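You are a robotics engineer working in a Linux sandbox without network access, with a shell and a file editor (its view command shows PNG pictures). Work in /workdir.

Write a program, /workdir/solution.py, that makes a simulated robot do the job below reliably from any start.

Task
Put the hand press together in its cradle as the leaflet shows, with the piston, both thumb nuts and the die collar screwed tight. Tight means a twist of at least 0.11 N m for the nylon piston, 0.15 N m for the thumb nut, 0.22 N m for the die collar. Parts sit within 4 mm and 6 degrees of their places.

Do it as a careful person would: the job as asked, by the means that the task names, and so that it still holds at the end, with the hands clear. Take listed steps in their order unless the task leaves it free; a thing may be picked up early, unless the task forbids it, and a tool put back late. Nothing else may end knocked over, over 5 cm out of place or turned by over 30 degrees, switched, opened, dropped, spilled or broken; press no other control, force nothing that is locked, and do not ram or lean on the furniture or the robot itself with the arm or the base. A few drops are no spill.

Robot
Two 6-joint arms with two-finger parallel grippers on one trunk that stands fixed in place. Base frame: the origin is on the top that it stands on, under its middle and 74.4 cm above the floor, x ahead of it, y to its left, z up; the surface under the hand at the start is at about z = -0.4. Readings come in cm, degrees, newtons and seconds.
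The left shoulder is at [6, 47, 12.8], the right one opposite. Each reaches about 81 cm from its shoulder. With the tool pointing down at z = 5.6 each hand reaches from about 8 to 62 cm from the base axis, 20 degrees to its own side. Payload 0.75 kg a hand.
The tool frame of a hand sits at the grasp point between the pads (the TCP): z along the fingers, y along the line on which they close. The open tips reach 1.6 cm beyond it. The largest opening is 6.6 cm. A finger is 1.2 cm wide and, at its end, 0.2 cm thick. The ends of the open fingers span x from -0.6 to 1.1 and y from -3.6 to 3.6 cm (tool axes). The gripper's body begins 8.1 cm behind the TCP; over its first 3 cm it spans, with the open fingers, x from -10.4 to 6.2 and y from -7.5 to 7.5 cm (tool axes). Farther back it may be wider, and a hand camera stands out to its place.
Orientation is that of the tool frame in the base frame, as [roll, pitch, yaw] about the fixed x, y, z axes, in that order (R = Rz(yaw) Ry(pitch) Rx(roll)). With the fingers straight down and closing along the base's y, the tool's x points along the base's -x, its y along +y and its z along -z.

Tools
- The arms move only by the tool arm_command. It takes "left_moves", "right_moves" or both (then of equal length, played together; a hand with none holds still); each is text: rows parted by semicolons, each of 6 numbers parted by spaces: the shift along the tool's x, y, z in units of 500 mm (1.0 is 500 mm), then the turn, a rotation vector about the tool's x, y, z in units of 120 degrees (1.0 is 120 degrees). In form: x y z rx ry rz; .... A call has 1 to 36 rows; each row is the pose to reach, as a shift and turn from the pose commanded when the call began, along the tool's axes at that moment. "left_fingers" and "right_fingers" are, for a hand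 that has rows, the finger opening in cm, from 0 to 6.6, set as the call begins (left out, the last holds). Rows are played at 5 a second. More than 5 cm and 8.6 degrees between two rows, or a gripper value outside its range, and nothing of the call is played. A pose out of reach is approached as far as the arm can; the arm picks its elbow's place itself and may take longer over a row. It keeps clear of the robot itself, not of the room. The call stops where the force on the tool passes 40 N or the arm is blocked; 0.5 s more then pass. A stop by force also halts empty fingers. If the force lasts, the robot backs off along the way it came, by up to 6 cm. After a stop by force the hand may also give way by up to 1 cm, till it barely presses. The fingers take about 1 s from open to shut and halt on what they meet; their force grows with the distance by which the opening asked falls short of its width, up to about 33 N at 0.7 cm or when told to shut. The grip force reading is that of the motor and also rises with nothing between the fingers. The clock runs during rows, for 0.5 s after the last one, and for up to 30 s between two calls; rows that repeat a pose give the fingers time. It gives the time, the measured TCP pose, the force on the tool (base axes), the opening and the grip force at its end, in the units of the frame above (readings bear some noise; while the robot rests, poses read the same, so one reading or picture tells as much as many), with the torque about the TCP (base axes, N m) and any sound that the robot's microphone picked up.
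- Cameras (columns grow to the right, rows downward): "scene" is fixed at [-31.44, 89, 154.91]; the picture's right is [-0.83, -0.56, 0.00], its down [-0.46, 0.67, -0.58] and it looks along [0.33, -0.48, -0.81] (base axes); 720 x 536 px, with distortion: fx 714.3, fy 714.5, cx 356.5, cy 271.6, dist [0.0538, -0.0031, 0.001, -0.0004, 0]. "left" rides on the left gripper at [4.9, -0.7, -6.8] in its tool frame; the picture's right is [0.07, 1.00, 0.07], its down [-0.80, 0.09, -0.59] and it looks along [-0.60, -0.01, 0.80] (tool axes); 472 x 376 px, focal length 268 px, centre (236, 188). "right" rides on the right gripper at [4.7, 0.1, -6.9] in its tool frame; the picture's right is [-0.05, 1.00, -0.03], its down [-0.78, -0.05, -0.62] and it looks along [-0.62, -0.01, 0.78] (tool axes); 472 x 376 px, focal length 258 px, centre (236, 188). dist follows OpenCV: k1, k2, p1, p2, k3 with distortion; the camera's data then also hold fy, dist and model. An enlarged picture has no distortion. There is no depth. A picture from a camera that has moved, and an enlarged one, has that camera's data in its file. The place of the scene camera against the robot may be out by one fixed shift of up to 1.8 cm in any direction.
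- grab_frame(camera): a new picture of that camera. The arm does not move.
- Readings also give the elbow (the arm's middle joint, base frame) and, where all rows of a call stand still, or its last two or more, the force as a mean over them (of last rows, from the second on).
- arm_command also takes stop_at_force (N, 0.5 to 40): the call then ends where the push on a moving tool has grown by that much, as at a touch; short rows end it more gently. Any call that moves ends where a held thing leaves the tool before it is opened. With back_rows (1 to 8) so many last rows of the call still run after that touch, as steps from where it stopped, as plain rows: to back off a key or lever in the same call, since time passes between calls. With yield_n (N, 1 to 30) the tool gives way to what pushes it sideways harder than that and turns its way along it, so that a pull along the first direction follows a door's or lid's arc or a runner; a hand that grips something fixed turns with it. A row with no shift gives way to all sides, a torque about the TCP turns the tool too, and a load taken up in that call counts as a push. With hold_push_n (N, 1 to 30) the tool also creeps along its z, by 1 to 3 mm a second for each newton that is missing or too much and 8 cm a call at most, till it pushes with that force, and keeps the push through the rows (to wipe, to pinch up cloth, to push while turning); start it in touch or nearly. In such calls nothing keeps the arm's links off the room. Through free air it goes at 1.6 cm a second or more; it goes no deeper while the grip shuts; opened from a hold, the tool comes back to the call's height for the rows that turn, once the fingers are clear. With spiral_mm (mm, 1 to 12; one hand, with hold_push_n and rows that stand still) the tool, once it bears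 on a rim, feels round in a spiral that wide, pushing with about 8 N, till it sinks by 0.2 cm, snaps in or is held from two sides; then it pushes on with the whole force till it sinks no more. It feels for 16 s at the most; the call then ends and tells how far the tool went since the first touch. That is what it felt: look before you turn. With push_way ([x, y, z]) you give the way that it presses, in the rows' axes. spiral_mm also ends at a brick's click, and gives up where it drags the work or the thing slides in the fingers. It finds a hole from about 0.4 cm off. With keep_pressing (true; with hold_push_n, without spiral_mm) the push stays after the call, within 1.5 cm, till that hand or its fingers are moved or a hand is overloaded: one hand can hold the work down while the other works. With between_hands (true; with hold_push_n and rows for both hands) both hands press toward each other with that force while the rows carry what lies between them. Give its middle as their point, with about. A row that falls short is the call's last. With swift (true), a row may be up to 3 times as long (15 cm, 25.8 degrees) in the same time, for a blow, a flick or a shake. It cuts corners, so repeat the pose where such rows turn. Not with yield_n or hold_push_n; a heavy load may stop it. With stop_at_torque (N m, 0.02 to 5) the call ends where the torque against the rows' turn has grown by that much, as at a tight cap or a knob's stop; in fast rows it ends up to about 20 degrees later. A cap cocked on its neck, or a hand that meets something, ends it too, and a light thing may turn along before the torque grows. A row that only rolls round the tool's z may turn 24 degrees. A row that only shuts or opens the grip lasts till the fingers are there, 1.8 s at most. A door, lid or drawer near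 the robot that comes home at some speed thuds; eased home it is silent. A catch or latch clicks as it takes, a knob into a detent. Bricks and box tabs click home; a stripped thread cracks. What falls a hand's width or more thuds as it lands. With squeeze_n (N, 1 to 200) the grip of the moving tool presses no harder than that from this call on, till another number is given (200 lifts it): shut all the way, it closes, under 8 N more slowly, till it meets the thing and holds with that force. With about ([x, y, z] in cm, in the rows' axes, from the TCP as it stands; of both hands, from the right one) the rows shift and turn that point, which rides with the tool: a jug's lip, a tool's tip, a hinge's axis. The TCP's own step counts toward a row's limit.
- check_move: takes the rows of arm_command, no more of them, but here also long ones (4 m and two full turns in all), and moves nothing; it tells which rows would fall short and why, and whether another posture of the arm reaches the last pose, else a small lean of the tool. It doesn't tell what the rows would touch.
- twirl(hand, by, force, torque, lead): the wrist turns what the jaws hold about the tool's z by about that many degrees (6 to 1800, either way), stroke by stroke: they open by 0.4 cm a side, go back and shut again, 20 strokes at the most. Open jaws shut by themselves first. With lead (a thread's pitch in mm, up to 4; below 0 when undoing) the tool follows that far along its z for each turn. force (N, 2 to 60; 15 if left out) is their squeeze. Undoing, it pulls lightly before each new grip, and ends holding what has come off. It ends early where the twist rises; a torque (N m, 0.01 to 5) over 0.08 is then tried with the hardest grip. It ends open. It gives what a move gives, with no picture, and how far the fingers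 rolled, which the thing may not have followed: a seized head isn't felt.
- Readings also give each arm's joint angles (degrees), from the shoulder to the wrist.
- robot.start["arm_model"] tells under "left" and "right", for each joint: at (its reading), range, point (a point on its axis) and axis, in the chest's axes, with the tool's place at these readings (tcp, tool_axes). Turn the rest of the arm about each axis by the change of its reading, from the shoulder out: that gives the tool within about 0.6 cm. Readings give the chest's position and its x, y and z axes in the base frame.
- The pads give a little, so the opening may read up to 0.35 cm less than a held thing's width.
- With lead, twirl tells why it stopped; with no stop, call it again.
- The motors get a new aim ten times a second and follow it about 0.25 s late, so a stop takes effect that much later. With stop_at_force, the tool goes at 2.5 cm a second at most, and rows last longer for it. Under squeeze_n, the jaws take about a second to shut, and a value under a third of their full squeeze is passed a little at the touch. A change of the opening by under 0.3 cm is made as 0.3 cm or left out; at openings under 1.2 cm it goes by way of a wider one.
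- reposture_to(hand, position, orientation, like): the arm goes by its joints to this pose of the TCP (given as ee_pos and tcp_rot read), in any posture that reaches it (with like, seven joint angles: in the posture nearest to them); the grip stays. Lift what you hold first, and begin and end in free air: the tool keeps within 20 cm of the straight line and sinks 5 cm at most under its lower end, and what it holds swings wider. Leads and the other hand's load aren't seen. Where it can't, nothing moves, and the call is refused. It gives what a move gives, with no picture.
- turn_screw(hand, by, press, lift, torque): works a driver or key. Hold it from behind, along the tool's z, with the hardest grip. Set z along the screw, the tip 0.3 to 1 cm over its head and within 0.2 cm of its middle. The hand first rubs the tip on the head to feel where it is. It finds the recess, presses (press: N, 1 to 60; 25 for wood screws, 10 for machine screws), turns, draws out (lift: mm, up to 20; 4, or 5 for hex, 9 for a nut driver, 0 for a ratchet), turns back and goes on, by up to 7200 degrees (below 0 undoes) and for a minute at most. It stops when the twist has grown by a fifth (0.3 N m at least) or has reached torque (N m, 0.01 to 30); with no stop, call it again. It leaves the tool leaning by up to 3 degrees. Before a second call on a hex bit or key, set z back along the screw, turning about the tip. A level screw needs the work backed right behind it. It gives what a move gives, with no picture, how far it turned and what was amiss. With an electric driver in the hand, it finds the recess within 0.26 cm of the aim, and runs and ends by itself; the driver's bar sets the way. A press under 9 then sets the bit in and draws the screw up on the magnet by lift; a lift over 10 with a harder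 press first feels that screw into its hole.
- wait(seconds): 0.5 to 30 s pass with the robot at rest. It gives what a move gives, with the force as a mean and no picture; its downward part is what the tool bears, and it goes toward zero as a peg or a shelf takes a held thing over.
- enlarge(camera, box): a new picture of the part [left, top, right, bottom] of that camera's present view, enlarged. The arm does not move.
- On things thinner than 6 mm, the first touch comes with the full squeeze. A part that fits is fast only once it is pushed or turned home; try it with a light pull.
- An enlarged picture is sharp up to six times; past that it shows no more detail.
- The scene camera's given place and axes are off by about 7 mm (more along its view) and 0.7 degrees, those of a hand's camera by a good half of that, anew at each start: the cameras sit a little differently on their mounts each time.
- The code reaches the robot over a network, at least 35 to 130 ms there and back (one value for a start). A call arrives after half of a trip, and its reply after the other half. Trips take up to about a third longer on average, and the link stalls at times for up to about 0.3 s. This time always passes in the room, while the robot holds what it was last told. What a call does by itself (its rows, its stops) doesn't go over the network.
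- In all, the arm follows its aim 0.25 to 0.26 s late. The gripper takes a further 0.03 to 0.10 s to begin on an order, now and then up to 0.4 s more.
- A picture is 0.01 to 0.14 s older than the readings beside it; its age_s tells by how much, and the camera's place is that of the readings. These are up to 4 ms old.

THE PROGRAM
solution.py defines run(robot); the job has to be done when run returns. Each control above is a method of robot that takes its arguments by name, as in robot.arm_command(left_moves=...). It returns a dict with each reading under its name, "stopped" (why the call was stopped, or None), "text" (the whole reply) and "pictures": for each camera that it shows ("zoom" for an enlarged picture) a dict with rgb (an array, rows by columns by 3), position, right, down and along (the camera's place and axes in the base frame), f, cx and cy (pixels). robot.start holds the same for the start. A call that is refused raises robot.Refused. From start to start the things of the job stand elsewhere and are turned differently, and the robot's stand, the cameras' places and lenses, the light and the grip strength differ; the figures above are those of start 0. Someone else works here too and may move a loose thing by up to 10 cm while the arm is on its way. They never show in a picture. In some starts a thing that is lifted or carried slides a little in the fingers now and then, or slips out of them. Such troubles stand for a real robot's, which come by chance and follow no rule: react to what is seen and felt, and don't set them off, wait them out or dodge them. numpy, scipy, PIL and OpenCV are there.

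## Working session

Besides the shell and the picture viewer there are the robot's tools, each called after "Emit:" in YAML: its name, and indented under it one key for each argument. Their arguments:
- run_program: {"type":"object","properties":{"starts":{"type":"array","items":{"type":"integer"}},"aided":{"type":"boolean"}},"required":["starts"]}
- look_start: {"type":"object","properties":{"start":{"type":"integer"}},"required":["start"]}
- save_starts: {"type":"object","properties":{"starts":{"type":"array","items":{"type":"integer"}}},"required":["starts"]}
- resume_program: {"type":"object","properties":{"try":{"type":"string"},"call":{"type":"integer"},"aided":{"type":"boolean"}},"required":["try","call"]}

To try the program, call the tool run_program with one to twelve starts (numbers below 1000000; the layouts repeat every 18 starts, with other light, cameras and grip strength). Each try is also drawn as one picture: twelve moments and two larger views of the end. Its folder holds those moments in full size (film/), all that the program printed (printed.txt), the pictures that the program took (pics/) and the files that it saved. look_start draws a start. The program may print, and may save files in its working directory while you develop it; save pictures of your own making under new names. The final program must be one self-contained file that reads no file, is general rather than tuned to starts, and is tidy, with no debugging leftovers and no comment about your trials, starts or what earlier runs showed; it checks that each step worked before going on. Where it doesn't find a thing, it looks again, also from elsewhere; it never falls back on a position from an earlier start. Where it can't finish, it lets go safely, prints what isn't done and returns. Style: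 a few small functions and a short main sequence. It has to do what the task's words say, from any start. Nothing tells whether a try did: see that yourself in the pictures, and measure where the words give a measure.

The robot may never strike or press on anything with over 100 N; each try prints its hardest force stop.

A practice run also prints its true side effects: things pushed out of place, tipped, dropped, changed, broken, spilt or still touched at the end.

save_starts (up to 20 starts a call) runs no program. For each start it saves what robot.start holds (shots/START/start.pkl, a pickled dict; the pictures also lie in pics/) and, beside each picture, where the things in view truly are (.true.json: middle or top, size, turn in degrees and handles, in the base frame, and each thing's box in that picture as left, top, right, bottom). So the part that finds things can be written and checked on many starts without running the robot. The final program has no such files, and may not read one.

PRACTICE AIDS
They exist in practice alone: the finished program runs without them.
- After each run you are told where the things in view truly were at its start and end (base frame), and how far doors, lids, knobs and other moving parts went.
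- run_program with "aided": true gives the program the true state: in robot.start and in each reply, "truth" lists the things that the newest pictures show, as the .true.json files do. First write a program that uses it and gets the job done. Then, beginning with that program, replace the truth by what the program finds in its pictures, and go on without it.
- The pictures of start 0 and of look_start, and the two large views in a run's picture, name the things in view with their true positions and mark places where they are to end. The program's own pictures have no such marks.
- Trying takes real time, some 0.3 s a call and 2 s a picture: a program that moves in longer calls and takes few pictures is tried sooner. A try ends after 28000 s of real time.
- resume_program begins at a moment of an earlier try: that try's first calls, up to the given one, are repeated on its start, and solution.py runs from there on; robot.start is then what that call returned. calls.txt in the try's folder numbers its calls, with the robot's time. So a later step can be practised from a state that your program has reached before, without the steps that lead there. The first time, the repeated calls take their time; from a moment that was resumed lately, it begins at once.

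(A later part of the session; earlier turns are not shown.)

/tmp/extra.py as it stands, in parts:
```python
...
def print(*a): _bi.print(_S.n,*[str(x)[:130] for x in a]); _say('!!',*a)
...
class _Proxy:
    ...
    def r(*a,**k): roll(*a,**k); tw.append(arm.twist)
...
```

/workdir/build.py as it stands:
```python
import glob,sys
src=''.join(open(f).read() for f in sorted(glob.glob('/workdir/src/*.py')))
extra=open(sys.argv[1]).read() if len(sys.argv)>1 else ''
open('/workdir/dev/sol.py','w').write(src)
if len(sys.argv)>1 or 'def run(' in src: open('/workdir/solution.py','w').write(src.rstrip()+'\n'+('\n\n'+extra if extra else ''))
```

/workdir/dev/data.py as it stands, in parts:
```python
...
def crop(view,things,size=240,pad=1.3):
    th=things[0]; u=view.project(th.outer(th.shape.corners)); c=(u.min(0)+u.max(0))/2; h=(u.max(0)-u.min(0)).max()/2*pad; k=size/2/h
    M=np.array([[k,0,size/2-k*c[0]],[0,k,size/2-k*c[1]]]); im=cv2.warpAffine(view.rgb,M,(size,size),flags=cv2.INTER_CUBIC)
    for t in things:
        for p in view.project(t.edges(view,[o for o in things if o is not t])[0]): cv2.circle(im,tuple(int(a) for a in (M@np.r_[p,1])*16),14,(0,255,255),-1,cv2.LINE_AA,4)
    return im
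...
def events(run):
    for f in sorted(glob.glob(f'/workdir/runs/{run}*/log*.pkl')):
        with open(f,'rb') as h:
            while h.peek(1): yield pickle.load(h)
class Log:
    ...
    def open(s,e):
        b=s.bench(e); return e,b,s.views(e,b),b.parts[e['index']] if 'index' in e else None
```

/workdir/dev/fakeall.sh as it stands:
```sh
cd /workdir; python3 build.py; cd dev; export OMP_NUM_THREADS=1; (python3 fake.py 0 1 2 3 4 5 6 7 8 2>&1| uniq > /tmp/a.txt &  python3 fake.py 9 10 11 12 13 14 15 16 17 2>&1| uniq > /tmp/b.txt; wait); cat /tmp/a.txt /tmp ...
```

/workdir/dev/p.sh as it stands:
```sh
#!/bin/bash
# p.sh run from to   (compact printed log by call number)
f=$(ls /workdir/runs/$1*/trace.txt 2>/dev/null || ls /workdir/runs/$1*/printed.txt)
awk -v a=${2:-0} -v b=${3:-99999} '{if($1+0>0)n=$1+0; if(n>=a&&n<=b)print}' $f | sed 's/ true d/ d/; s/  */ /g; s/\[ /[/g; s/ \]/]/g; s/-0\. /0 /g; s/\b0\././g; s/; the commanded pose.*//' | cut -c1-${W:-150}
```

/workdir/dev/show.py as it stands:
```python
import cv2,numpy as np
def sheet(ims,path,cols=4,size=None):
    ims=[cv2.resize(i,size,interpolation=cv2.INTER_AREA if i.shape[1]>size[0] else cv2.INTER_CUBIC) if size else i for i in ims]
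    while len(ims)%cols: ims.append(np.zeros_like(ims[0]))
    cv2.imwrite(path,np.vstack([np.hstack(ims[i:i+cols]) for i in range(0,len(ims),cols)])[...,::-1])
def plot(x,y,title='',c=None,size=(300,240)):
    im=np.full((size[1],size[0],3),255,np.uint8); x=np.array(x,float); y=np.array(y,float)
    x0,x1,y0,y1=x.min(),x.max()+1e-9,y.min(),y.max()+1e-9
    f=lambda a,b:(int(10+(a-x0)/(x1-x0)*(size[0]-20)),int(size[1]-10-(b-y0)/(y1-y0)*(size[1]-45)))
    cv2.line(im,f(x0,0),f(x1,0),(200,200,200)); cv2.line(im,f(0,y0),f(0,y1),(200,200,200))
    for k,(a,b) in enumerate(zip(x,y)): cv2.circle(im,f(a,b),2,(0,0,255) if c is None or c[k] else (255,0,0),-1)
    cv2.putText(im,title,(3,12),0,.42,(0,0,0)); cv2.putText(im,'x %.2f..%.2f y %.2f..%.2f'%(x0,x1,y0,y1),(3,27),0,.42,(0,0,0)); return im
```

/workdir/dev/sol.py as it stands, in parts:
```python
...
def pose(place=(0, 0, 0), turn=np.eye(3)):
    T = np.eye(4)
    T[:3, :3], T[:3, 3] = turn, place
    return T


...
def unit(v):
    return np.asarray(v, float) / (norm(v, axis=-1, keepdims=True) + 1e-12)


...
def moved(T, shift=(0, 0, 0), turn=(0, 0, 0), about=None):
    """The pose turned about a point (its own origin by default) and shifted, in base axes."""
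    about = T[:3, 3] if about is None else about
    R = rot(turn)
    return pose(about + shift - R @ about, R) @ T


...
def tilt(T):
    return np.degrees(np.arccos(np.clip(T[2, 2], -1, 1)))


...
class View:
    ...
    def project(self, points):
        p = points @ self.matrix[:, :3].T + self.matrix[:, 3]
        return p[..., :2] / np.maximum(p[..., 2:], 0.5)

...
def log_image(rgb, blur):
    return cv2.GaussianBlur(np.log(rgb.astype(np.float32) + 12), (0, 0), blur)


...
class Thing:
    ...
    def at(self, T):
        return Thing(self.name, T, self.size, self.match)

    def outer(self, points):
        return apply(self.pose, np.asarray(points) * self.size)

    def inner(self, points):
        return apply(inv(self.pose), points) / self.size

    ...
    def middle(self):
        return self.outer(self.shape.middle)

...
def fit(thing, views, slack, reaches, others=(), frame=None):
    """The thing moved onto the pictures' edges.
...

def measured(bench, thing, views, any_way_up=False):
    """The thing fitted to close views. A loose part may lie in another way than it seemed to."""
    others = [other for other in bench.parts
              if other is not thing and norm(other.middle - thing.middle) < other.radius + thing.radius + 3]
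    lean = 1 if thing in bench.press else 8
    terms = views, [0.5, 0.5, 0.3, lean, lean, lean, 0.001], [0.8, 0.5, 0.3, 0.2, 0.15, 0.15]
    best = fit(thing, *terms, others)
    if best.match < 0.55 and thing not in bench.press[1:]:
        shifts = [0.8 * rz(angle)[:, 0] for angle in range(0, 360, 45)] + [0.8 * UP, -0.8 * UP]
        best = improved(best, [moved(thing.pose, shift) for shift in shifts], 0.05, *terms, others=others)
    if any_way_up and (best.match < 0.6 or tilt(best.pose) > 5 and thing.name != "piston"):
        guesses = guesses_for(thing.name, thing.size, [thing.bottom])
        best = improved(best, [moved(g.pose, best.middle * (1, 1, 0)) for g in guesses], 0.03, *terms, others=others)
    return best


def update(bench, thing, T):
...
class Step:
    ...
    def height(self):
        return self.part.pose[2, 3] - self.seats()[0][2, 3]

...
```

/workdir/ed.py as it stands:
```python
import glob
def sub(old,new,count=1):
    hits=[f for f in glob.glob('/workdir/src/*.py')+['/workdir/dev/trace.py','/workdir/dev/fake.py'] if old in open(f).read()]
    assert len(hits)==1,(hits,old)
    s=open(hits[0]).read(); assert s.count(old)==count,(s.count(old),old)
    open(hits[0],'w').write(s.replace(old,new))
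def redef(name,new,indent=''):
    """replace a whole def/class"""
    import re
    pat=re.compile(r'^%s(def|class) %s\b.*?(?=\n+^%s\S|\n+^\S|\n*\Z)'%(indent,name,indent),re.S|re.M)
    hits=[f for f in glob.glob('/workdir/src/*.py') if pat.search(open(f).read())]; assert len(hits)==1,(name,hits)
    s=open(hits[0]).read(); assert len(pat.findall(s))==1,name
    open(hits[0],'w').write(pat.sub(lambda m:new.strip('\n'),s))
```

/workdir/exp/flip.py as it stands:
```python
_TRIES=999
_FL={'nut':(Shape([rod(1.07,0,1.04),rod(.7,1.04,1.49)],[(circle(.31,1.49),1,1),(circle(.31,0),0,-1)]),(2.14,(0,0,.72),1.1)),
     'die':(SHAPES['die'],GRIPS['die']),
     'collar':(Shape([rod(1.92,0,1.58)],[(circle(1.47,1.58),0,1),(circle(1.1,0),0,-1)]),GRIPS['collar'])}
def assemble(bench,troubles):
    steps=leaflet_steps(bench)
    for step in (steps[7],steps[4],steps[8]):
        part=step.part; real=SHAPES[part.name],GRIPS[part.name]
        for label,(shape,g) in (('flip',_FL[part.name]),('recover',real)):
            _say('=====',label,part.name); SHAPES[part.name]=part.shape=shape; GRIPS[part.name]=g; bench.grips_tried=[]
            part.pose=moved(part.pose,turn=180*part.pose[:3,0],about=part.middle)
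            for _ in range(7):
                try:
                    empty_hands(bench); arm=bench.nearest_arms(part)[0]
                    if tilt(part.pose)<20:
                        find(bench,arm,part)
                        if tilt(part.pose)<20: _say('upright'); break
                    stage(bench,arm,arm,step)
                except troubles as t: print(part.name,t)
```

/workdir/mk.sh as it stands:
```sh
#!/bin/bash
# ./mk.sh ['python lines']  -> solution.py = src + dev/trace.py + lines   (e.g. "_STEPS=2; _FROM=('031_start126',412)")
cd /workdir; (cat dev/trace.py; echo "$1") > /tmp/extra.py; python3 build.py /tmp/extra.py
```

Emit:
run_program:
  starts: [216,218,220,222,223,234]
  aided: true

```text
start 216: the simulator could not run this start; take another

start 218: the program ran to its end; ended at 1300 s after 907 calls; force stops 0; side effects: none; picture: runs/045_start218/film.png
truly, at the start (base frame, cm): pale press bar middle [16.9, 24.3, 3.2], turned 78.0 degrees; brass barrel middle [43.5, -33.6, 3.8], turned -54.0 degrees; dark press bar middle [26.9, 21.6, 2.5], turned 73.0 degrees; steel die middle [49.5, -56.7, 0.7], turned 147.0 degrees; nylon piston middle [43.0, -50.7, 2.1], turned -71.0 degrees; thumb nut middle [27.5, -34.5, 0.7], turned -27.0 degrees; thumb nut middle [49.1, -44.9, 1.4], turned -118.0 degrees; die collar middle [34.3, -43.0, 1.5], turned -64.0 degrees; hand press leaflet middle [58.6, -4.2, 13.2], turned -86.0 degrees; press cradle middle [26.8, -14.7, 4.5], turned -81.0 degrees; ribbed bar board middle [21.4, 21.5, 0.9], turned -105.0 degrees; brass parts board middle [40.8, -43.5, 1.1], turned -82.0 degrees
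truly, at the end (base frame, cm): pale press bar middle [16.9, 24.3, 3.2], turned 78.0 degrees; brass barrel middle [43.4, -33.6, 3.8], turned -54.0 degrees; dark press bar middle [26.9, 21.6, 2.5], turned 73.0 degrees; nylon piston middle [42.4, -50.9, 2.0], turned -148.0 degrees; thumb nut middle [11.6, -12.2, 0.7], turned -3.0 degrees; thumb nut middle [49.1, -44.9, 1.4], turned -118.0 degrees; die collar middle [14.4, -6.3, 0.7], turned -88.0 degrees; brass parts board middle [40.8, -43.5, 1.1], turned -82.0 degrees; ribbed bar board middle [21.4, 21.5, 0.9], turned -105.0 degrees; press cradle middle [26.8, -14.7, 4.5], turned -81.0 degrees
739 collar the right arm was stopped: stopped in row 3 (right hand): the held thing left the tool; the commanded pose is now the measured one
784 collar the collar was not where it was expected
904 The press is put together.
907 end real 1494 cpu 96 rss 437

start 220: the program ran to its end; ended at 913 s after 650 calls; force stops 0; side effects: none; picture: runs/045_start220/film.png
truly, at the start (base frame, cm): pale press bar middle [22.8, 17.0, 3.2], turned 103.0 degrees; brass barrel middle [43.5, -46.8, 3.8], turned -25.0 degrees; dark press bar middle [33.6, 19.2, 2.6], turned 107.0 degrees; steel die middle [50.2, -51.9, 1.5], turned 25.0 degrees; nylon piston middle [34.8, -55.8, 2.1], turned 0.0 degrees; thumb nut middle [42.7, -36.8, 0.7], turned -74.0 degrees; thumb nut middle [40.2, -56.0, 1.5], turned -118.0 degrees; die collar middle [55.6, -56.7, 1.5], turned -145.0 degrees; press cradle middle [30.8, -20.8, 4.4], turned -75.0 degrees; brass parts board middle [42.7, -55.4, 1.1], turned -45.0 degrees; ribbed bar board middle [27.7, 18.1, 1.0], turned -77.0 degrees; hand press leaflet middle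 [61.3, -11.6, 13.2], turned -78.0 degrees
truly, at the end (base frame, cm): pale press bar middle [22.8, 17.0, 3.2], turned 103.0 degrees; brass barrel middle [43.6, -46.9, 3.8], turned -25.0 degrees; dark press bar middle [33.6, 19.2, 2.6], turned 107.0 degrees; steel die middle [44.9, -24.0, 0.7], turned 45.0 degrees; nylon piston middle [34.8, -56.4, 2.0], turned -77.0 degrees; thumb nut middle [11.9, -27.2, 0.7], turned -113.0 degrees; thumb nut middle [40.3, -56.0, 1.5], turned -118.0 degrees; die collar middle [17.7, -21.1, 0.8], turned 147.0 degrees; brass parts board middle [42.7, -55.4, 1.1], turned -45.0 degrees; press cradle middle [30.8, -20.8, 4.4], turned -75.0 degrees; ribbed bar board middle [27.7, 18.1, 1.0], turned -77.0 degrees
648 The press is put together.
650 end real 1036 cpu 77 rss 437

start 222: the program ran to its end; ended at 1081 s after 781 calls; force stops 0; side effects: none; picture: runs/045_start222/film.png
truly, at the start (base frame, cm): pale press bar middle [20.8, 16.0, 2.5], turned 126.0 degrees; brass barrel middle [40.6, -40.2, 3.0], turned -109.0 degrees; dark press bar middle [29.8, 22.5, 1.9], turned -54.0 degrees; steel die middle [32.1, -38.7, 0.6], turned 43.0 degrees; nylon piston middle [34.7, -53.9, 0.9], turned 121.0 degrees; thumb nut middle [49.5, -35.4, 0.6], turned 123.0 degrees; thumb nut middle [37.3, -61.4, -0.2], turned -77.0 degrees; die collar middle [45.0, -55.3, 0.7], turned 39.0 degrees; press cradle middle [29.9, -17.3, 3.6], turned -80.0 degrees; brass parts board middle [42.6, -45.6, 0.2], turned -80.0 degrees; ribbed bar board middle [24.9, 19.0, 0.2], turned -54.0 degrees; hand press leaflet middle [61.5, -15.2, 12.4], turned -81.0 degrees
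truly, at the end (base frame, cm): pale press bar middle [20.8, 16.0, 2.5], turned 126.0 degrees; brass barrel middle [40.6, -40.2, 3.0], turned -109.0 degrees; dark press bar middle [29.8, 22.5, 1.9], turned -54.0 degrees; steel die middle [21.8, -32.7, -0.2], turned 13.0 degrees; nylon piston middle [34.7, -53.9, 0.9], turned 121.0 degrees; thumb nut middle [45.5, -26.6, -0.2], turned 109.0 degrees; thumb nut middle [37.3, -61.4, -0.2], turned -77.0 degrees; die collar middle [15.4, -14.8, -0.1], turned -150.0 degrees; brass parts board middle [42.6, -45.6, 0.2], turned -80.0 degrees; press cradle middle [29.9, -17.3, 3.6], turned -80.0 degrees; ribbed bar board middle [24.9, 19.0, 0.2], turned -54.0 degrees
306 nut the nut was not where it was expected
537 collar the right arm was stopped: stopped in row 5 (right hand): the held thing left the tool; the commanded pose is now the measured one
581 collar the collar was not where it was expected
779 The press is put together.
781 end real 1313 cpu 92 rss 437

start 223: the program ran to its end; ended at 1002 s after 670 calls; force stops 0; side effects: none; picture: runs/045_start223/film.png
truly, at the start (base frame, cm): pale press bar middle [30.0, 40.1, 3.4], turned 91.0 degrees; brass barrel middle [40.1, -19.6, 3.9], turned -90.0 degrees; dark press bar middle [39.0, 38.4, 2.7], turned -99.0 degrees; steel die middle [35.1, -41.3, 1.6], turned -177.0 degrees; nylon piston middle [46.5, -29.3, 2.2], turned -106.0 degrees; thumb nut middle [48.4, -35.4, 1.6], turned 176.0 degrees; thumb nut middle [45.6, -38.9, 1.6], turned 7.0 degrees; die collar middle [48.1, -42.8, 1.6], turned 48.0 degrees; press cradle middle [29.3, -1.8, 4.7], turned -89.0 degrees; brass parts board middle [38.7, -34.0, 1.2], turned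 -78.0 degrees; hand press leaflet middle [61.0, 1.6, 13.3], turned -85.0 degrees; ribbed bar board middle [34.0, 39.3, 1.0], turned -99.0 degrees
truly, at the end (base frame, cm): pale press bar middle [30.0, 40.1, 3.4], turned 91.0 degrees; brass barrel middle [40.1, -19.6, 3.9], turned -90.0 degrees; dark press bar middle [39.0, 38.4, 2.7], turned -99.0 degrees; steel die middle [17.9, -27.0, 0.8], turned -132.0 degrees; nylon piston middle [50.3, -30.7, 1.8], turned -39.0 degrees; thumb nut middle [48.3, -35.4, 1.6], turned 175.0 degrees; thumb nut middle [11.8, -21.3, 0.8], turned 83.0 degrees; die collar middle [17.7, -15.2, 0.8], turned -8.0 degrees; ribbed bar board middle [34.0, 39.3, 1.0], turned -99.0 degrees; brass parts board middle [38.6, -34.0, 1.2], turned -79.0 degrees
667 The press is put together.
670 end real 1141 cpu 75 rss 437

start 234: the program ran to its end; ended at 972 s after 666 calls; force stops 0; side effects: none; picture: runs/045_start234/film.png
truly, at the start (base frame, cm): pale press bar middle [28.2, 40.1, 3.0], turned 90.0 degrees; brass barrel middle [44.0, -22.4, 3.2], turned -86.0 degrees; dark press bar middle [37.1, 38.8, 2.3], turned -90.0 degrees; steel die middle [24.0, -32.3, 1.1], turned -36.0 degrees; nylon piston middle [38.6, -38.0, 1.7], turned 60.0 degrees; thumb nut middle [32.4, -30.2, 1.1], turned 130.0 degrees; thumb nut middle [26.9, -25.8, 1.1], turned -135.0 degrees; die collar middle [29.4, -43.7, 1.2], turned -104.0 degrees; press cradle middle [28.6, -1.7, 4.1], turned -90.0 degrees; hand press leaflet middle [62.0, -9.3, 12.9], turned -95.0 degrees; brass parts board middle [34.1, -33.4, 0.7], turned -80.0 degrees; ribbed bar board middle [32.0, 39.4, 0.7], turned -97.0 degrees
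truly, at the end (base frame, cm): pale press bar middle [28.2, 40.1, 3.0], turned 90.0 degrees; dark press bar middle [37.1, 38.8, 2.3], turned -90.0 degrees; nylon piston middle [39.0, -38.3, 1.7], turned -17.0 degrees; thumb nut middle [15.4, -6.0, 0.4], turned 129.0 degrees; thumb nut middle [26.9, -25.8, 1.1], turned -135.0 degrees; die collar middle [12.1, -11.5, 0.4], turned 121.0 degrees; ribbed bar board middle [32.0, 39.4, 0.7], turned -97.0 degrees; brass parts board middle [34.1, -33.4, 0.7], turned -80.0 degrees
663 The press is put together.
666 end real 1027 cpu 79 rss 437
```

```bash
cd /workdir && for r in 218 220 222 223 234; do echo "-- $r"; W=200 dev/p.sh 045_start$r | grep -E "=====|see . [a-z]+ [23]|pick|upright|seek" | sed -E 's/^([0-9]+) [0-9]+ /\1 /; s/at \[.*\] tilt ([0-9.]+) d\[.*\] tilt ([0-9]+).*/t\1(\2)/; s/at \[.*\] tilt/t/; s/strain.*//; s/ right [a-z]+ lean//; s/see . [a-z]+ [23]//; s/^ *[0-9]+ [0-9]+ //' | tr '\n' '|' | tr -s ' '; echo; done; cat > dev/t_x.py <<'E'
from data import *
ims=[]
for run in ('045_start220','045_start223','045_start234'):
    L=Log(run); got=set()
    for e in L.ev:
        if e['kind']=='measured' and len(e['views'])==3 and e['state']['parts'][e['index']][0]=='die':
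            t=[x for x in e['state']['truth'] if 'steel' in x['name']]
            if t and round(t[0]['tilt']/90) in(0,2) and round(t[0]['tilt']/90) not in got:
                got.add(round(t[0]['tilt']/90)); _,b,views,th=L.open(e); r=th.at(e['result'][0]); ims+=[crop(v,[r],230,1.1) for v in views]
sheet(ims,'/tmp/a.png',6)
E
cd dev; python3 t_x.py
```

```text
-- 218
===== flip die| m0.54 t179.3(0)|pick 145 | m0.52 t91.1(90)|pick 35 | m0.54 t.7(0)|upright|===== recover die| m0.61 t.4(0)|pick 0 | m0.49 t.7(0)|upright|===== flip nut| m0.65 t178.8(0)|pick 140 | m0.66 t89.7(90)|pick 65 | m0.63 t.5(180)|upright|===== recover nut| m0.61 t178.4(180)|pick 140 | m0.62 t91.1(90)|pick 55 | m0.63 t1.8(0)|upright|===== flip collar| m0.66 t179.6(0)|pick 145 | m0.63 t90.0(90)|pick 65 | m0.56 t.8(168)|upright|===== recover collar| m0.57 t179.4(168)|pick 145 | m0.70 t90.2(90)|pick 65 | m0.08 t80.6(180)|seek collar [22.02 -35.74 .85] tilt 2 m0.71 [22.02 -35.74 .85] d[.5 .2 .1] tilt 180 yaw 153.0| m0.56 t178.8(180)| m0.56 t178.8(180)|pick 145 | m0.67 t90.6(90)|pick 35 | m0.62 t1.4(0)|upright|
-- 220
===== flip die| m0.78 t.1(0)|pick 0 | m0.74 t.4(0)|upright|===== recover die| m0.76 t.3(0)|pick 0 | m0.69 t.2(0)|upright|===== flip nut| m0.71 t179.0(0)|pick 140 | m0.65 t89.1(90)|pick 35 | m0.61 t1.1(179)|upright|===== recover nut| m0.64 t178.7(179)|pick 140 | m0.63 t89.3(90)|pick 55 | m0.70 t.2(0)|upright|===== flip collar| m0.68 t179.5(0)|pick 145 | m0.66 t89.8(90)|pick 35 | m0.64 t.2(180)|upright|===== recover collar| m0.62 t180.0(180)|pick 145 | m0.68 t90.0(90)|pick 45 | m0.69 t.3(0)|upright|
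-- 222
===== flip die| m0.74 t.0(0)|pick 0 | m0.65 t.3(0)|upright|===== recover die| m0.77 t.1(0)|pick 0 | m0.81 t.0(0)|upright|===== flip nut| m0.13 t176.3(0)|seek nut [46.53 -37.49 .52] tilt 178 m0.74 [46.53 -37.49 .52] d[-.6 -.3 -.1] tilt 0 yaw 124.0| m0.70 t179.7(0)|pick 140 | m0.68 t89.5(90)|pick 65 | m0.65 t.5(166)|upright|===== recover nut| m0.63 t178.5(166)|pick 140 | m0.71 t90.3(90)|pick 65 | m0.63 t.4(0)|upright|===== flip collar| m0.63 t179.6(0)|pick 145 | m0.26 t167.5(0)|seek collar [43.54 -55.3 .54] tilt 179 m0.80 [43.54 -55.3 .54] d[-.8 -.3 -.2] tilt 0 yaw 41.0| m0.67 t179.8(0)|pick 145 | m0.67 t90.2(90)|pick 65 | m0.55 t.6(179)|upright|===== recover collar| m0.58 t179.1(179)|pick 145 | m0.58 t90.2(90)|pick 55 | m0.66 t.2(0)|upright|
-- 223
===== flip die| m0.77 t.6(0)|pick 0 | m0.77 t.4(0)|upright|===== recover die| m0.77 t.3(0)|pick 0 | m0.77 t.7(0)|upright|===== flip nut| m0.66 t178.7(0)|pick 140 | m0.66 t89.4(90)|pick 35 | m0.66 t1.0(180)|upright|===== recover nut| m0.64 t179.8(180)|pick 140 | m0.68 t90.7(90)|pick 65 | m0.65 t.8(0)|upright|===== flip collar| m0.66 t179.6(0)|pick 145 | m0.63 t89.9(90)|pick 35 | m0.54 t.2(180)|upright|===== recover collar| m0.56 t179.8(180)|pick 145 | m0.61 t90.2(90)|pick 35 | m0.64 t.9(0)|upright|
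-- 234
===== flip die| m0.71 t.4(0)|pick 0 | m0.75 t.1(0)|upright|===== recover die| m0.67 t.4(0)|pick 0 | m0.68 t.2(0)|upright|===== flip nut| m0.66 t179.3(0)|pick 140 | m0.70 t89.1(90)|pick 55 | m0.62 t.8(180)|upright|===== recover nut| m0.61 t178.5(180)|pick 140 | m0.64 t91.4(90)|pick 65 | m0.57 t2.0(0)|upright|===== flip collar| m0.63 t179.4(0)|pick 145 | m0.65 t89.9(90)|pick 55 | m0.58 t.7(180)|upright|===== recover collar| m0.59 t179.2(180)|pick 145 | m0.62 t89.9(90)|pick 35 | m0.65 t.4(0)|upright|
```

View /tmp/a.png

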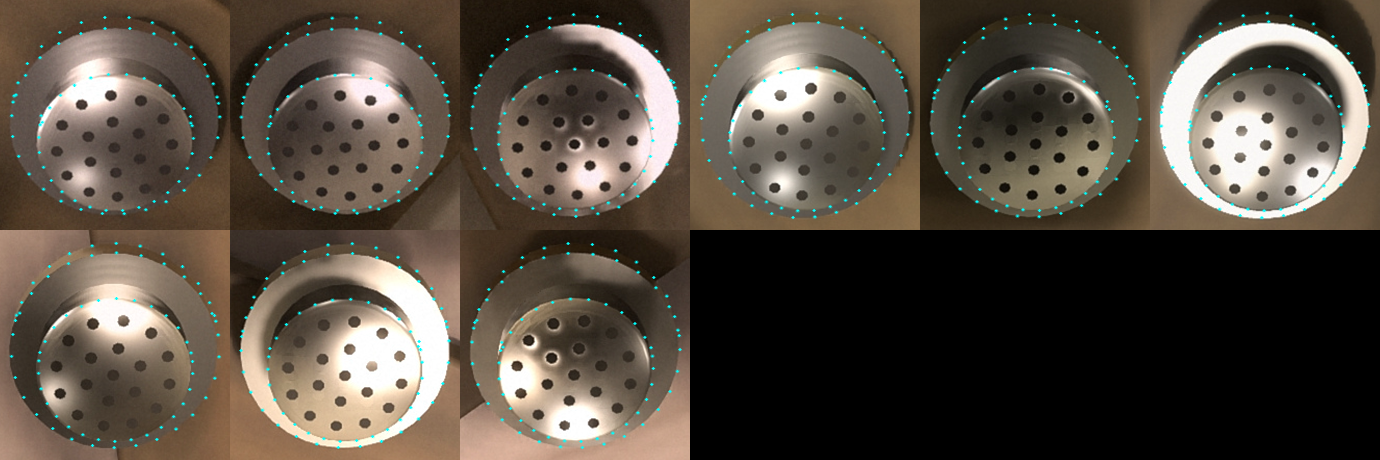

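```bash
cd /workdir && cat > dev/t_x.py <<'E'
from data import *
ims=[]
L=Log('045_start218')
for e in L.ev:
    if e['kind'] in('measured','load') and e['state']['parts'][e['index']][0]=='die':
        _,b,views,th=L.open(e); r=th.at(e['result'][0])
        if 60<tilt(r.pose)<120: ims+=[crop(v,[r],260,1.1) for v in views]
sheet(ims,'/tmp/a.png',4)
E
cd dev; python3 t_x.py
```

```text
(no output)
```

View /tmp/a.png

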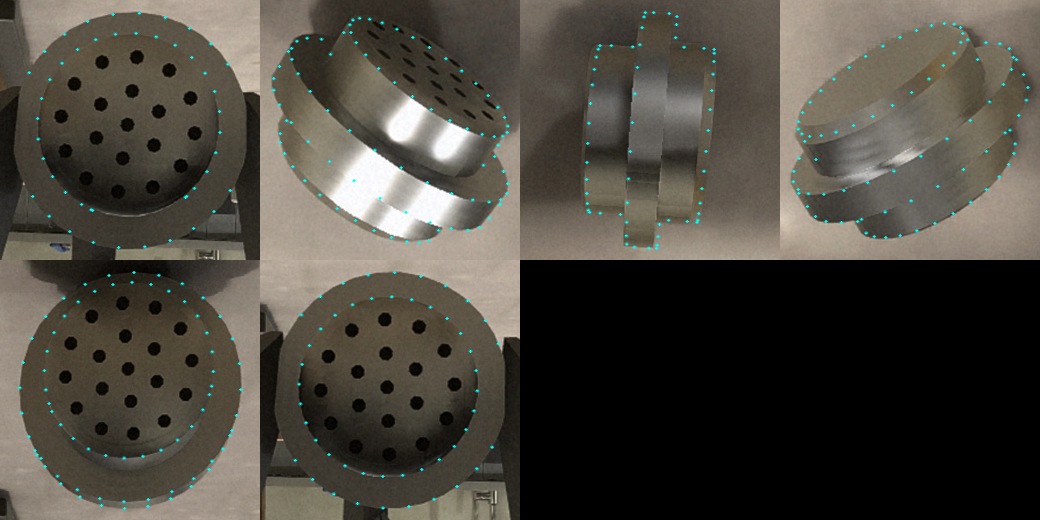

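```bash
cd /workdir && python3 - <<'E'
from ed import *
sub('''def measured(bench, thing, views, any_way_up=False):''','''def perforation(die, view, z):
    """How strongly small dark spots show on the die's face at this height."""
    grid = np.mgrid[-0.9:0.9:61j, -0.9:0.9:61j, z:z:1j].reshape(3, 61, 61).T
    face = cv2.remap(log_image(view.rgb, 1.5).mean(2), view.project(die.outer(grid)).astype(np.float32), None, cv2.INTER_LINEAR)
    closings = [cv2.morphologyEx(face, cv2.MORPH_CLOSE, np.ones(stroke)) for stroke in ((1, 9), (9, 1))]
    return np.percentile((np.minimum(*closings) - face)[norm(grid[..., :2], axis=2) < 0.8], 94)


def upside_down(die, views):
    """Whether the die's holes show on what was taken for its plain face."""
    votes = 0
    for view in views:
        facing = unit(die.inner(view.eye) - die.shape.middle)[2]
        if abs(facing) > 0.3:
            votes += facing * np.sign(perforation(die, view, 1.4 * (facing > 0)) - 0.1)
    return votes < 0


def measured(bench, thing, views, any_way_up=False):''')
sub("""for g in guesses], 0.03, *terms, others=others)
""","""for g in guesses], 0.03, *terms, others=others)
    if any_way_up and thing.name == "die" and upside_down(best, views):
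        best = fit(best.at(moved(best.pose, turn=180 * best.pose[:3, 0], about=best.middle)), *terms, others)
""")
E
python3 build.py; cat > dev/t_x.py <<'E'
from data import *
for run in sorted(os.listdir('/workdir/runs')):
    if not '039'<run[:3]+'z' or run[:3] in('041','042'): continue
    out=[]; L=None
    for e in events(run):
        if L is None: L=Log.__new__(Log); L.start=e['start']
        if e['kind']=='measured' and len(e['views'])>1 and e['state']['parts'][e['index']][0]=='die':
            _,b,views,th=L.open(e); r=th.at(e['result'][0])
            if e['result'][1]<.4 or r.middle[2]>8: continue
            for v in views:
                f=unit(r.inner(v.eye)-r.shape.middle)[2]
                if abs(f)>.3: out.append(perforation(r,v,1.4*(f>0)))
    if out: print(run[-3:],np.sort(out)[:3],end=' ')
E
cd dev; python3 t_x.py
```

```text
165 [0.41 0.52 0.65] 167 [0.43 0.51 0.56] 168 [0.27 0.43 0.67] 169 [0.39 0.51 0.62] 174 [0.54 0.63 0.78] 175 [0.42 0.42 0.43] 176 [0.43 0.6  0.64] 179 [0.35 0.37 0.45] 180 [0.41 0.53 0.53] 181 [0.37 0.38 0.43] 182 [0.53 0.61 0.72] 183 [0.43 0.57 0.64] 189 [0.26 0.55 0.56] 190 [0.44 0.46 0.5 ] 191 [0.41 0.44 0.62] 193 [0.37 0.48 0.51] 195 [0.42 0.57 0.79] 188 [0.53 0.55 0.56] 198 [0.43 0.46 0.51] 200 [0.33 0.38 0.39] 203 [0.31 0.35 0.35] 205 [0.35 0.38 0.4 ] 210 [0.38 0.44 0.45] 215 [0.4  0.44 0.44] 218 [0.01 0.39 0.4 ] 220 [0.35 0.44 0.45] 222 [0.4  0.41 0.42] 223 [0.31 0.36 0.36] 234 [0.32 0.33 0.34] 
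```

```bash
cd /workdir; sed -e 's/for step in (steps\[7\],steps\[4\],steps\[8\]):/for step in (steps[7],):/' -e "s/bench.grips_tried=\[\]/bench.grips_tried=[]; globals()['upside_down']=(lambda d,v:not _ud(d,v)) if label=='flip' else _ud/" -e '/part.pose=moved(part.pose,turn=180/d' exp/flip.py > exp/flip2.py; echo "_ud=upside_down" >> exp/flip2.py; ./mk.sh "$(cat exp/flip2.py)"
```

```text
(no output)
```

Emit:
run_program:
  starts: [235,236,242]
  aided: true

```text
start 235: the program ran to its end; ended at 655 s after 467 calls; force stops 0; side effects: none; picture: runs/046_start235/film.png
truly, at the start (base frame, cm): pale press bar middle [30.8, 41.9, 3.0], turned 75.0 degrees; brass barrel middle [37.7, -17.8, 4.1], turned 38.0 degrees; dark press bar middle [40.7, 35.6, 2.4], turned 77.0 degrees; steel die middle [25.2, -34.8, 1.5], turned 40.0 degrees; nylon piston middle [31.3, -35.2, 2.2], turned -142.0 degrees; thumb nut middle [20.8, -24.5, 1.5], turned 76.0 degrees; thumb nut middle [19.1, -34.0, 1.5], turned 139.0 degrees; die collar middle [38.8, -35.4, 1.4], turned 57.0 degrees; press cradle middle [26.0, 4.4, 4.8], turned -98.0 degrees; brass parts board middle [28.4, -28.3, 1.1], turned -98.0 degrees; hand press leaflet middle [59.5, 3.4, 13.1], turned -101.0 degrees; ribbed bar board middle [36.4, 39.1, 0.8], turned -116.0 degrees
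truly, at the end (base frame, cm): pale press bar middle [30.8, 41.9, 3.0], turned 75.0 degrees; brass barrel middle [37.7, -17.8, 4.1], turned 38.0 degrees; dark press bar middle [40.7, 35.6, 2.4], turned 77.0 degrees; steel die middle [13.3, -27.1, 0.7], turned -10.0 degrees; nylon piston middle [31.7, -35.6, 2.1], turned -65.0 degrees; thumb nut middle [20.8, -24.5, 1.5], turned 76.0 degrees; thumb nut middle [19.1, -34.0, 1.5], turned 139.0 degrees; die collar middle [38.8, -35.4, 1.4], turned 57.0 degrees; ribbed bar board middle [36.4, 39.1, 0.8], turned -116.0 degrees; brass parts board middle [28.4, -28.3, 1.1], turned -98.0 degrees
317 die the right arm was stopped: stopped in row 4 (right hand): the held thing left the tool; the commanded pose is now the measured one
365 die the die was not where it was expected
459 die the die was not where it was expected
465 The press is put together.
467 end real 741 cpu 83 rss 438

start 236: the program ran to its end; ended at 509 s after 380 calls; force stops 0; side effects: none; picture: runs/046_start236/film.png
truly, at the start (base frame, cm): pale press bar middle [16.9, 24.3, 3.2], turned 78.0 degrees; brass barrel middle [43.5, -33.6, 3.8], turned -54.0 degrees; dark press bar middle [26.9, 21.6, 2.5], turned 73.0 degrees; steel die middle [49.5, -56.7, 0.7], turned 147.0 degrees; nylon piston middle [43.0, -50.7, 2.1], turned -71.0 degrees; thumb nut middle [27.6, -34.4, 0.7], turned -27.0 degrees; thumb nut middle [49.1, -44.9, 1.4], turned -118.0 degrees; die collar middle [34.3, -42.9, 1.5], turned -64.0 degrees; brass parts board middle [40.8, -43.5, 1.1], turned -82.0 degrees; press cradle middle [26.8, -14.7, 4.5], turned -81.0 degrees; ribbed bar board middle [21.4, 21.5, 0.9], turned -105.0 degrees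; hand press leaflet middle [58.6, -4.2, 13.2], turned -86.0 degrees
truly, at the end (base frame, cm): pale press bar middle [16.9, 24.3, 3.2], turned 78.0 degrees; brass barrel middle [43.5, -33.6, 3.8], turned -54.0 degrees; dark press bar middle [26.9, 21.6, 2.5], turned 73.0 degrees; steel die middle [14.4, -18.2, 0.7], turned -113.0 degrees; nylon piston middle [43.0, -50.7, 2.1], turned -71.0 degrees; thumb nut middle [27.6, -34.4, 0.7], turned -27.0 degrees; thumb nut middle [49.1, -44.9, 1.4], turned -118.0 degrees; die collar middle [34.3, -42.9, 1.5], turned -64.0 degrees; brass parts board middle [40.8, -43.5, 1.1], turned -82.0 degrees; ribbed bar board middle [21.4, 21.5, 0.9], turned -105.0 degrees; press cradle middle [26.8, -14.7, 4.5], turned -81.0 degrees
378 The press is put together.
380 end real 527 cpu 70 rss 436

start 242: the program ran to its end; ended at 509 s after 356 calls; force stops 0; side effects: none; picture: runs/046_start242/film.png
truly, at the start (base frame, cm): pale press bar middle [26.6, 45.6, 3.2], turned 80.0 degrees; brass barrel middle [39.6, -19.6, 3.9], turned 116.0 degrees; dark press bar middle [39.1, 42.0, 2.6], turned 102.0 degrees; steel die middle [44.8, -14.1, 1.2], turned 140.0 degrees; nylon piston middle [25.6, -37.3, 1.3], turned -79.0 degrees; thumb nut middle [29.2, -15.6, 1.5], turned 170.0 degrees; thumb nut middle [32.1, -25.6, 1.5], turned -47.0 degrees; die collar middle [31.0, -36.0, 0.8], turned 103.0 degrees; press cradle middle [25.0, 8.2, 4.6], turned -87.0 degrees; hand press leaflet middle [57.6, 3.4, 13.3], turned -90.0 degrees; brass parts board middle [34.4, -21.8, 1.1], turned -87.0 degrees; ribbed bar board middle [32.1, 43.9, 1.0], turned -91.0 degrees
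truly, at the end (base frame, cm): pale press bar middle [26.6, 45.6, 3.2], turned 80.0 degrees; brass barrel middle [39.4, -19.6, 3.9], turned 116.0 degrees; dark press bar middle [39.1, 42.0, 2.6], turned 102.0 degrees; steel die middle [33.5, -43.5, 0.8], turned 81.0 degrees; nylon piston middle [25.6, -37.3, 1.3], turned -79.0 degrees; thumb nut middle [29.0, -15.7, 1.5], turned 170.0 degrees; thumb nut middle [31.9, -25.7, 1.5], turned -47.0 degrees; die collar middle [31.0, -36.0, 0.8], turned 103.0 degrees; ribbed bar board middle [32.1, 43.9, 1.0], turned -91.0 degrees; brass parts board middle [34.3, -21.8, 1.1], turned -87.0 degrees; press cradle middle [25.0, 8.2, 4.6], turned -87.0 degrees
347 die the die was not where it was expected
354 The press is put together.
356 end real 639 cpu 80 rss 438
```

```bash
cd /workdir && for r in 235 236 242; do echo "-- $r"; W=200 dev/p.sh 046_start$r | grep -E "=====|see . [a-z]+ [23]|pick|upright|seek" | sed -E 's/^([0-9]+) [0-9]+ /\1 /; s/at \[.*\] tilt ([0-9.]+) d\[.*\] tilt ([0-9]+).*/t\1(\2)/; s/at \[.*\] tilt/t/; s/strain.*//; s/ right [a-z]+ lean//; s/see . [a-z]+ [23]//; s/^ *[0-9]+ [0-9]+ //' | tr '\n' '|' | tr -s ' '; echo; done
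```

```text
-- 235
===== flip die| m0.52 t179.5(0)| m0.54 t179.3(0)|pick 140 | m0.44 t89.8(90)|pick 45 | m0.47 t5.2(180)|upright|===== recover die| m0.49 t178.3(180)| m0.46 t177.4(180)|pick 145 | m0.02 t175.4(180)|seek die [13.98 -17.52 .69] tilt 6 m0.60 [13.98 -17.52 .69] d[-.2 .3 -.] tilt 180 yaw 129.0| m0.50 t175.0(180)| m0.50 t176.0(180)|pick 145 | m0.04 t98.7(0)|seek die [12.83 -26.83 .71] tilt 2 m0.66 [12.83 -26.83 .71] d[-.5 .3 .] tilt 0 yaw -10.0| m0.54 t.4(0)|upright|
-- 236
===== flip die| m0.60 t179.5(0)| m0.56 t179.0(0)|pick 140 | m0.53 t89.6(90)|pick 55 | m0.55 t3.1(180)|upright|===== recover die| m0.57 t178.1(180)| m0.52 t179.0(180)|pick 140 | m0.49 t91.0(90)|pick 35 | m0.60 t.2(0)|upright|
-- 242
===== flip die| m0.55 t142.9(36)|pick 140 | m0.55 t90.3(90)|pick 55 | m0.60 t3.5(180)|upright|===== recover die| m0.61 t175.0(180)| m0.62 t175.5(180)|pick 140 | m0.08 t94.2(0)|seek die [33.37 -43.58 .69] tilt 0 m0.71 [33.37 -43.58 .69] d[-.1 -.1 -.1] tilt 0 yaw 81.0| m0.76 t1.0(0)|upright|
```

```bash
cd /workdir && cp -r src dev/src_046; bash dev/fakeall.sh | cut -c1-260; ./mk.sh "_TRIES=10"
```

```text
L0 t2994 c1713+12 cpu36 L:pale R:pist/45 s3.9 >(15,-27) R:pist R:barr L:dark R:nut >(15,-0) L:nut R:nut R:die R:coll OK
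L1 t3505 c2022+42 cpu75 L:pale R:pist/45 s5.9 >(12,-9) L:pist s3.7 R:barr >(12,-0) L:barr L:dark R:nut R:nut >(12,-0) L:nut R:die >(12,-0) L:die R:coll >(12,-0) L:coll OK
L2 t2850 c1674+15 cpu31 L:pale >(15,-12) R:pale s5.4 R:pist/55 >(24,-42) R:pist R:barr L:dark >(15,-12) R:dark s5.4 R:nut R:nut R:die R:coll OK
L3 t2847 c1688+9 cpu31 L:pale >(15,-6) R:pale s5.3 R:pist/65 >(21,-24) R:pist R:barr L:dark >(15,-6) R:dark s5.3 R:nut R:nut R:die R:coll OK
L4 t2873 c1629+8 cpu32 L:pale >(12,0) R:pale s5.6 R:pist/65 >(24,-39) R:pist R:barr L:dark >(12,0) R:dark s5.6 R:nut R:nut R:die R:coll OK
L5 t3769 c2097+46 cpu55 L:pale R:pist/65 s5.5 [room 0.6 [ 45.4 -32.9   7.8]->[14.7 -3.3  7.4]] >(15,-3) L:pist R:barr >(15,-0) L:barr L:dark R:nut >(15,-0) L:nut R:nut >(15,-0) L:nut R:die >(15,-0) L:die R:coll >(15,-0) L:coll OK
L6 t2900 c1708+14 cpu32 L:pale >(15,-9) R:pale s5.5 R:pist/55 s5.1 >(24,-42) R:pist R:barr L:dark >(15,-9) R:dark s5.5 R:nut R:nut R:die R:coll OK
L7 t3053 c1709+10 cpu38 L:pale R:pist/55 s5.5 >(21,-30) R:pist R:barr L:dark R:nut >(15,-0) L:nut R:nut R:die R:coll OK
L8 t3450 c1910+42 cpu50 L:pale R:pist/55 >(12,-3) L:pist R:barr >(12,-0) L:barr L:dark R:nut >(12,-0) L:nut R:nut >(12,-0) L:nut R:die/35 s4.5 >(15,-3) L:die s3.2 R:coll >(12,-0) L:coll s3.4 OK
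L9 t3291 c1876+38 cpu49 L:pale R:pist/90 >(45,-42)t90 R:pist/65 >(12,-6) L:pist R:barr >(12,-0) L:barr L:dark R:nut >(12,-0) L:nut R:nut R:die >(12,-0) L:die s3.4 R:coll >(12,-0) L:coll s6.0 OK
L10 t3265 c1864+46 cpu70 L:pale R:pist/65 s7.5 >(15,-0) L:pist R:barr >(15,-0) L:barr L:dark R:nut >(15,-0) L:nut R:nut/35 >(15,-0) L:nut R:die >(15,-0) L:die R:coll >(15,-0) L:coll s3.4 OK
L11 t3427 c1924+8 cpu42 L:pale R:pist/55 >(18,-30) R:pist R:barr L:dark R:nut >(15,-0) L:nut R:nut R:die R:coll OK
L12 t3056 c1748+29 cpu40 L:pale R:pist/90 >(18,-30)t90 R:pist/65 >(18,-24) R:pist R:barr >(15,-0) L:barr L:dark R:nut R:nut >(15,-0) L:nut R:die R:coll >(15,-0) L:coll s3.3 OK
L13 t3168 c1764+36 cpu42 L:pale R:pist/45 s7.5 >(18,-0) L:pist R:barr >(15,-0) L:barr L:dark R:nut >(15,-0) L:nut R:nut R:die >(15,-0) L:die R:coll >(15,-0) L:coll s3.6 OK
L14 t2858 c1692+7 cpu33 L:pale >(12,-15) R:pale s5.3 R:pist/55 >(42,-27) R:pist R:barr L:dark >(12,-15) R:dark s5.3 R:nut R:nut R:die R:coll OK
L15 t3099 c1827+5 cpu34 L:pale R:pist/45 s4.1 >(15,-27) R:pist R:barr L:dark R:nut R:nut R:die R:coll OK
L16 t3221 c1854+50 cpu44 L:pale R:pist/55 s3.8 >(15,-3) L:pist R:barr >(15,-0) L:barr L:dark R:nut >(15,-0) L:nut R:nut >(15,-0) L:nut R:die >(15,-0) L:die R:coll/20 >(15,-0) L:coll s3.5 OK
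L17 t3213 c1789+43 cpu43 L:pale R:pist/45 s3.4 >(15,9) L:pist R:barr >(12,6) L:barr L:dark R:nut >(12,3) L:nut R:nut >(12,3) L:nut R:die >(12,3) L:die s3.2 R:coll >(12,3) L:coll s3.1 OK
```

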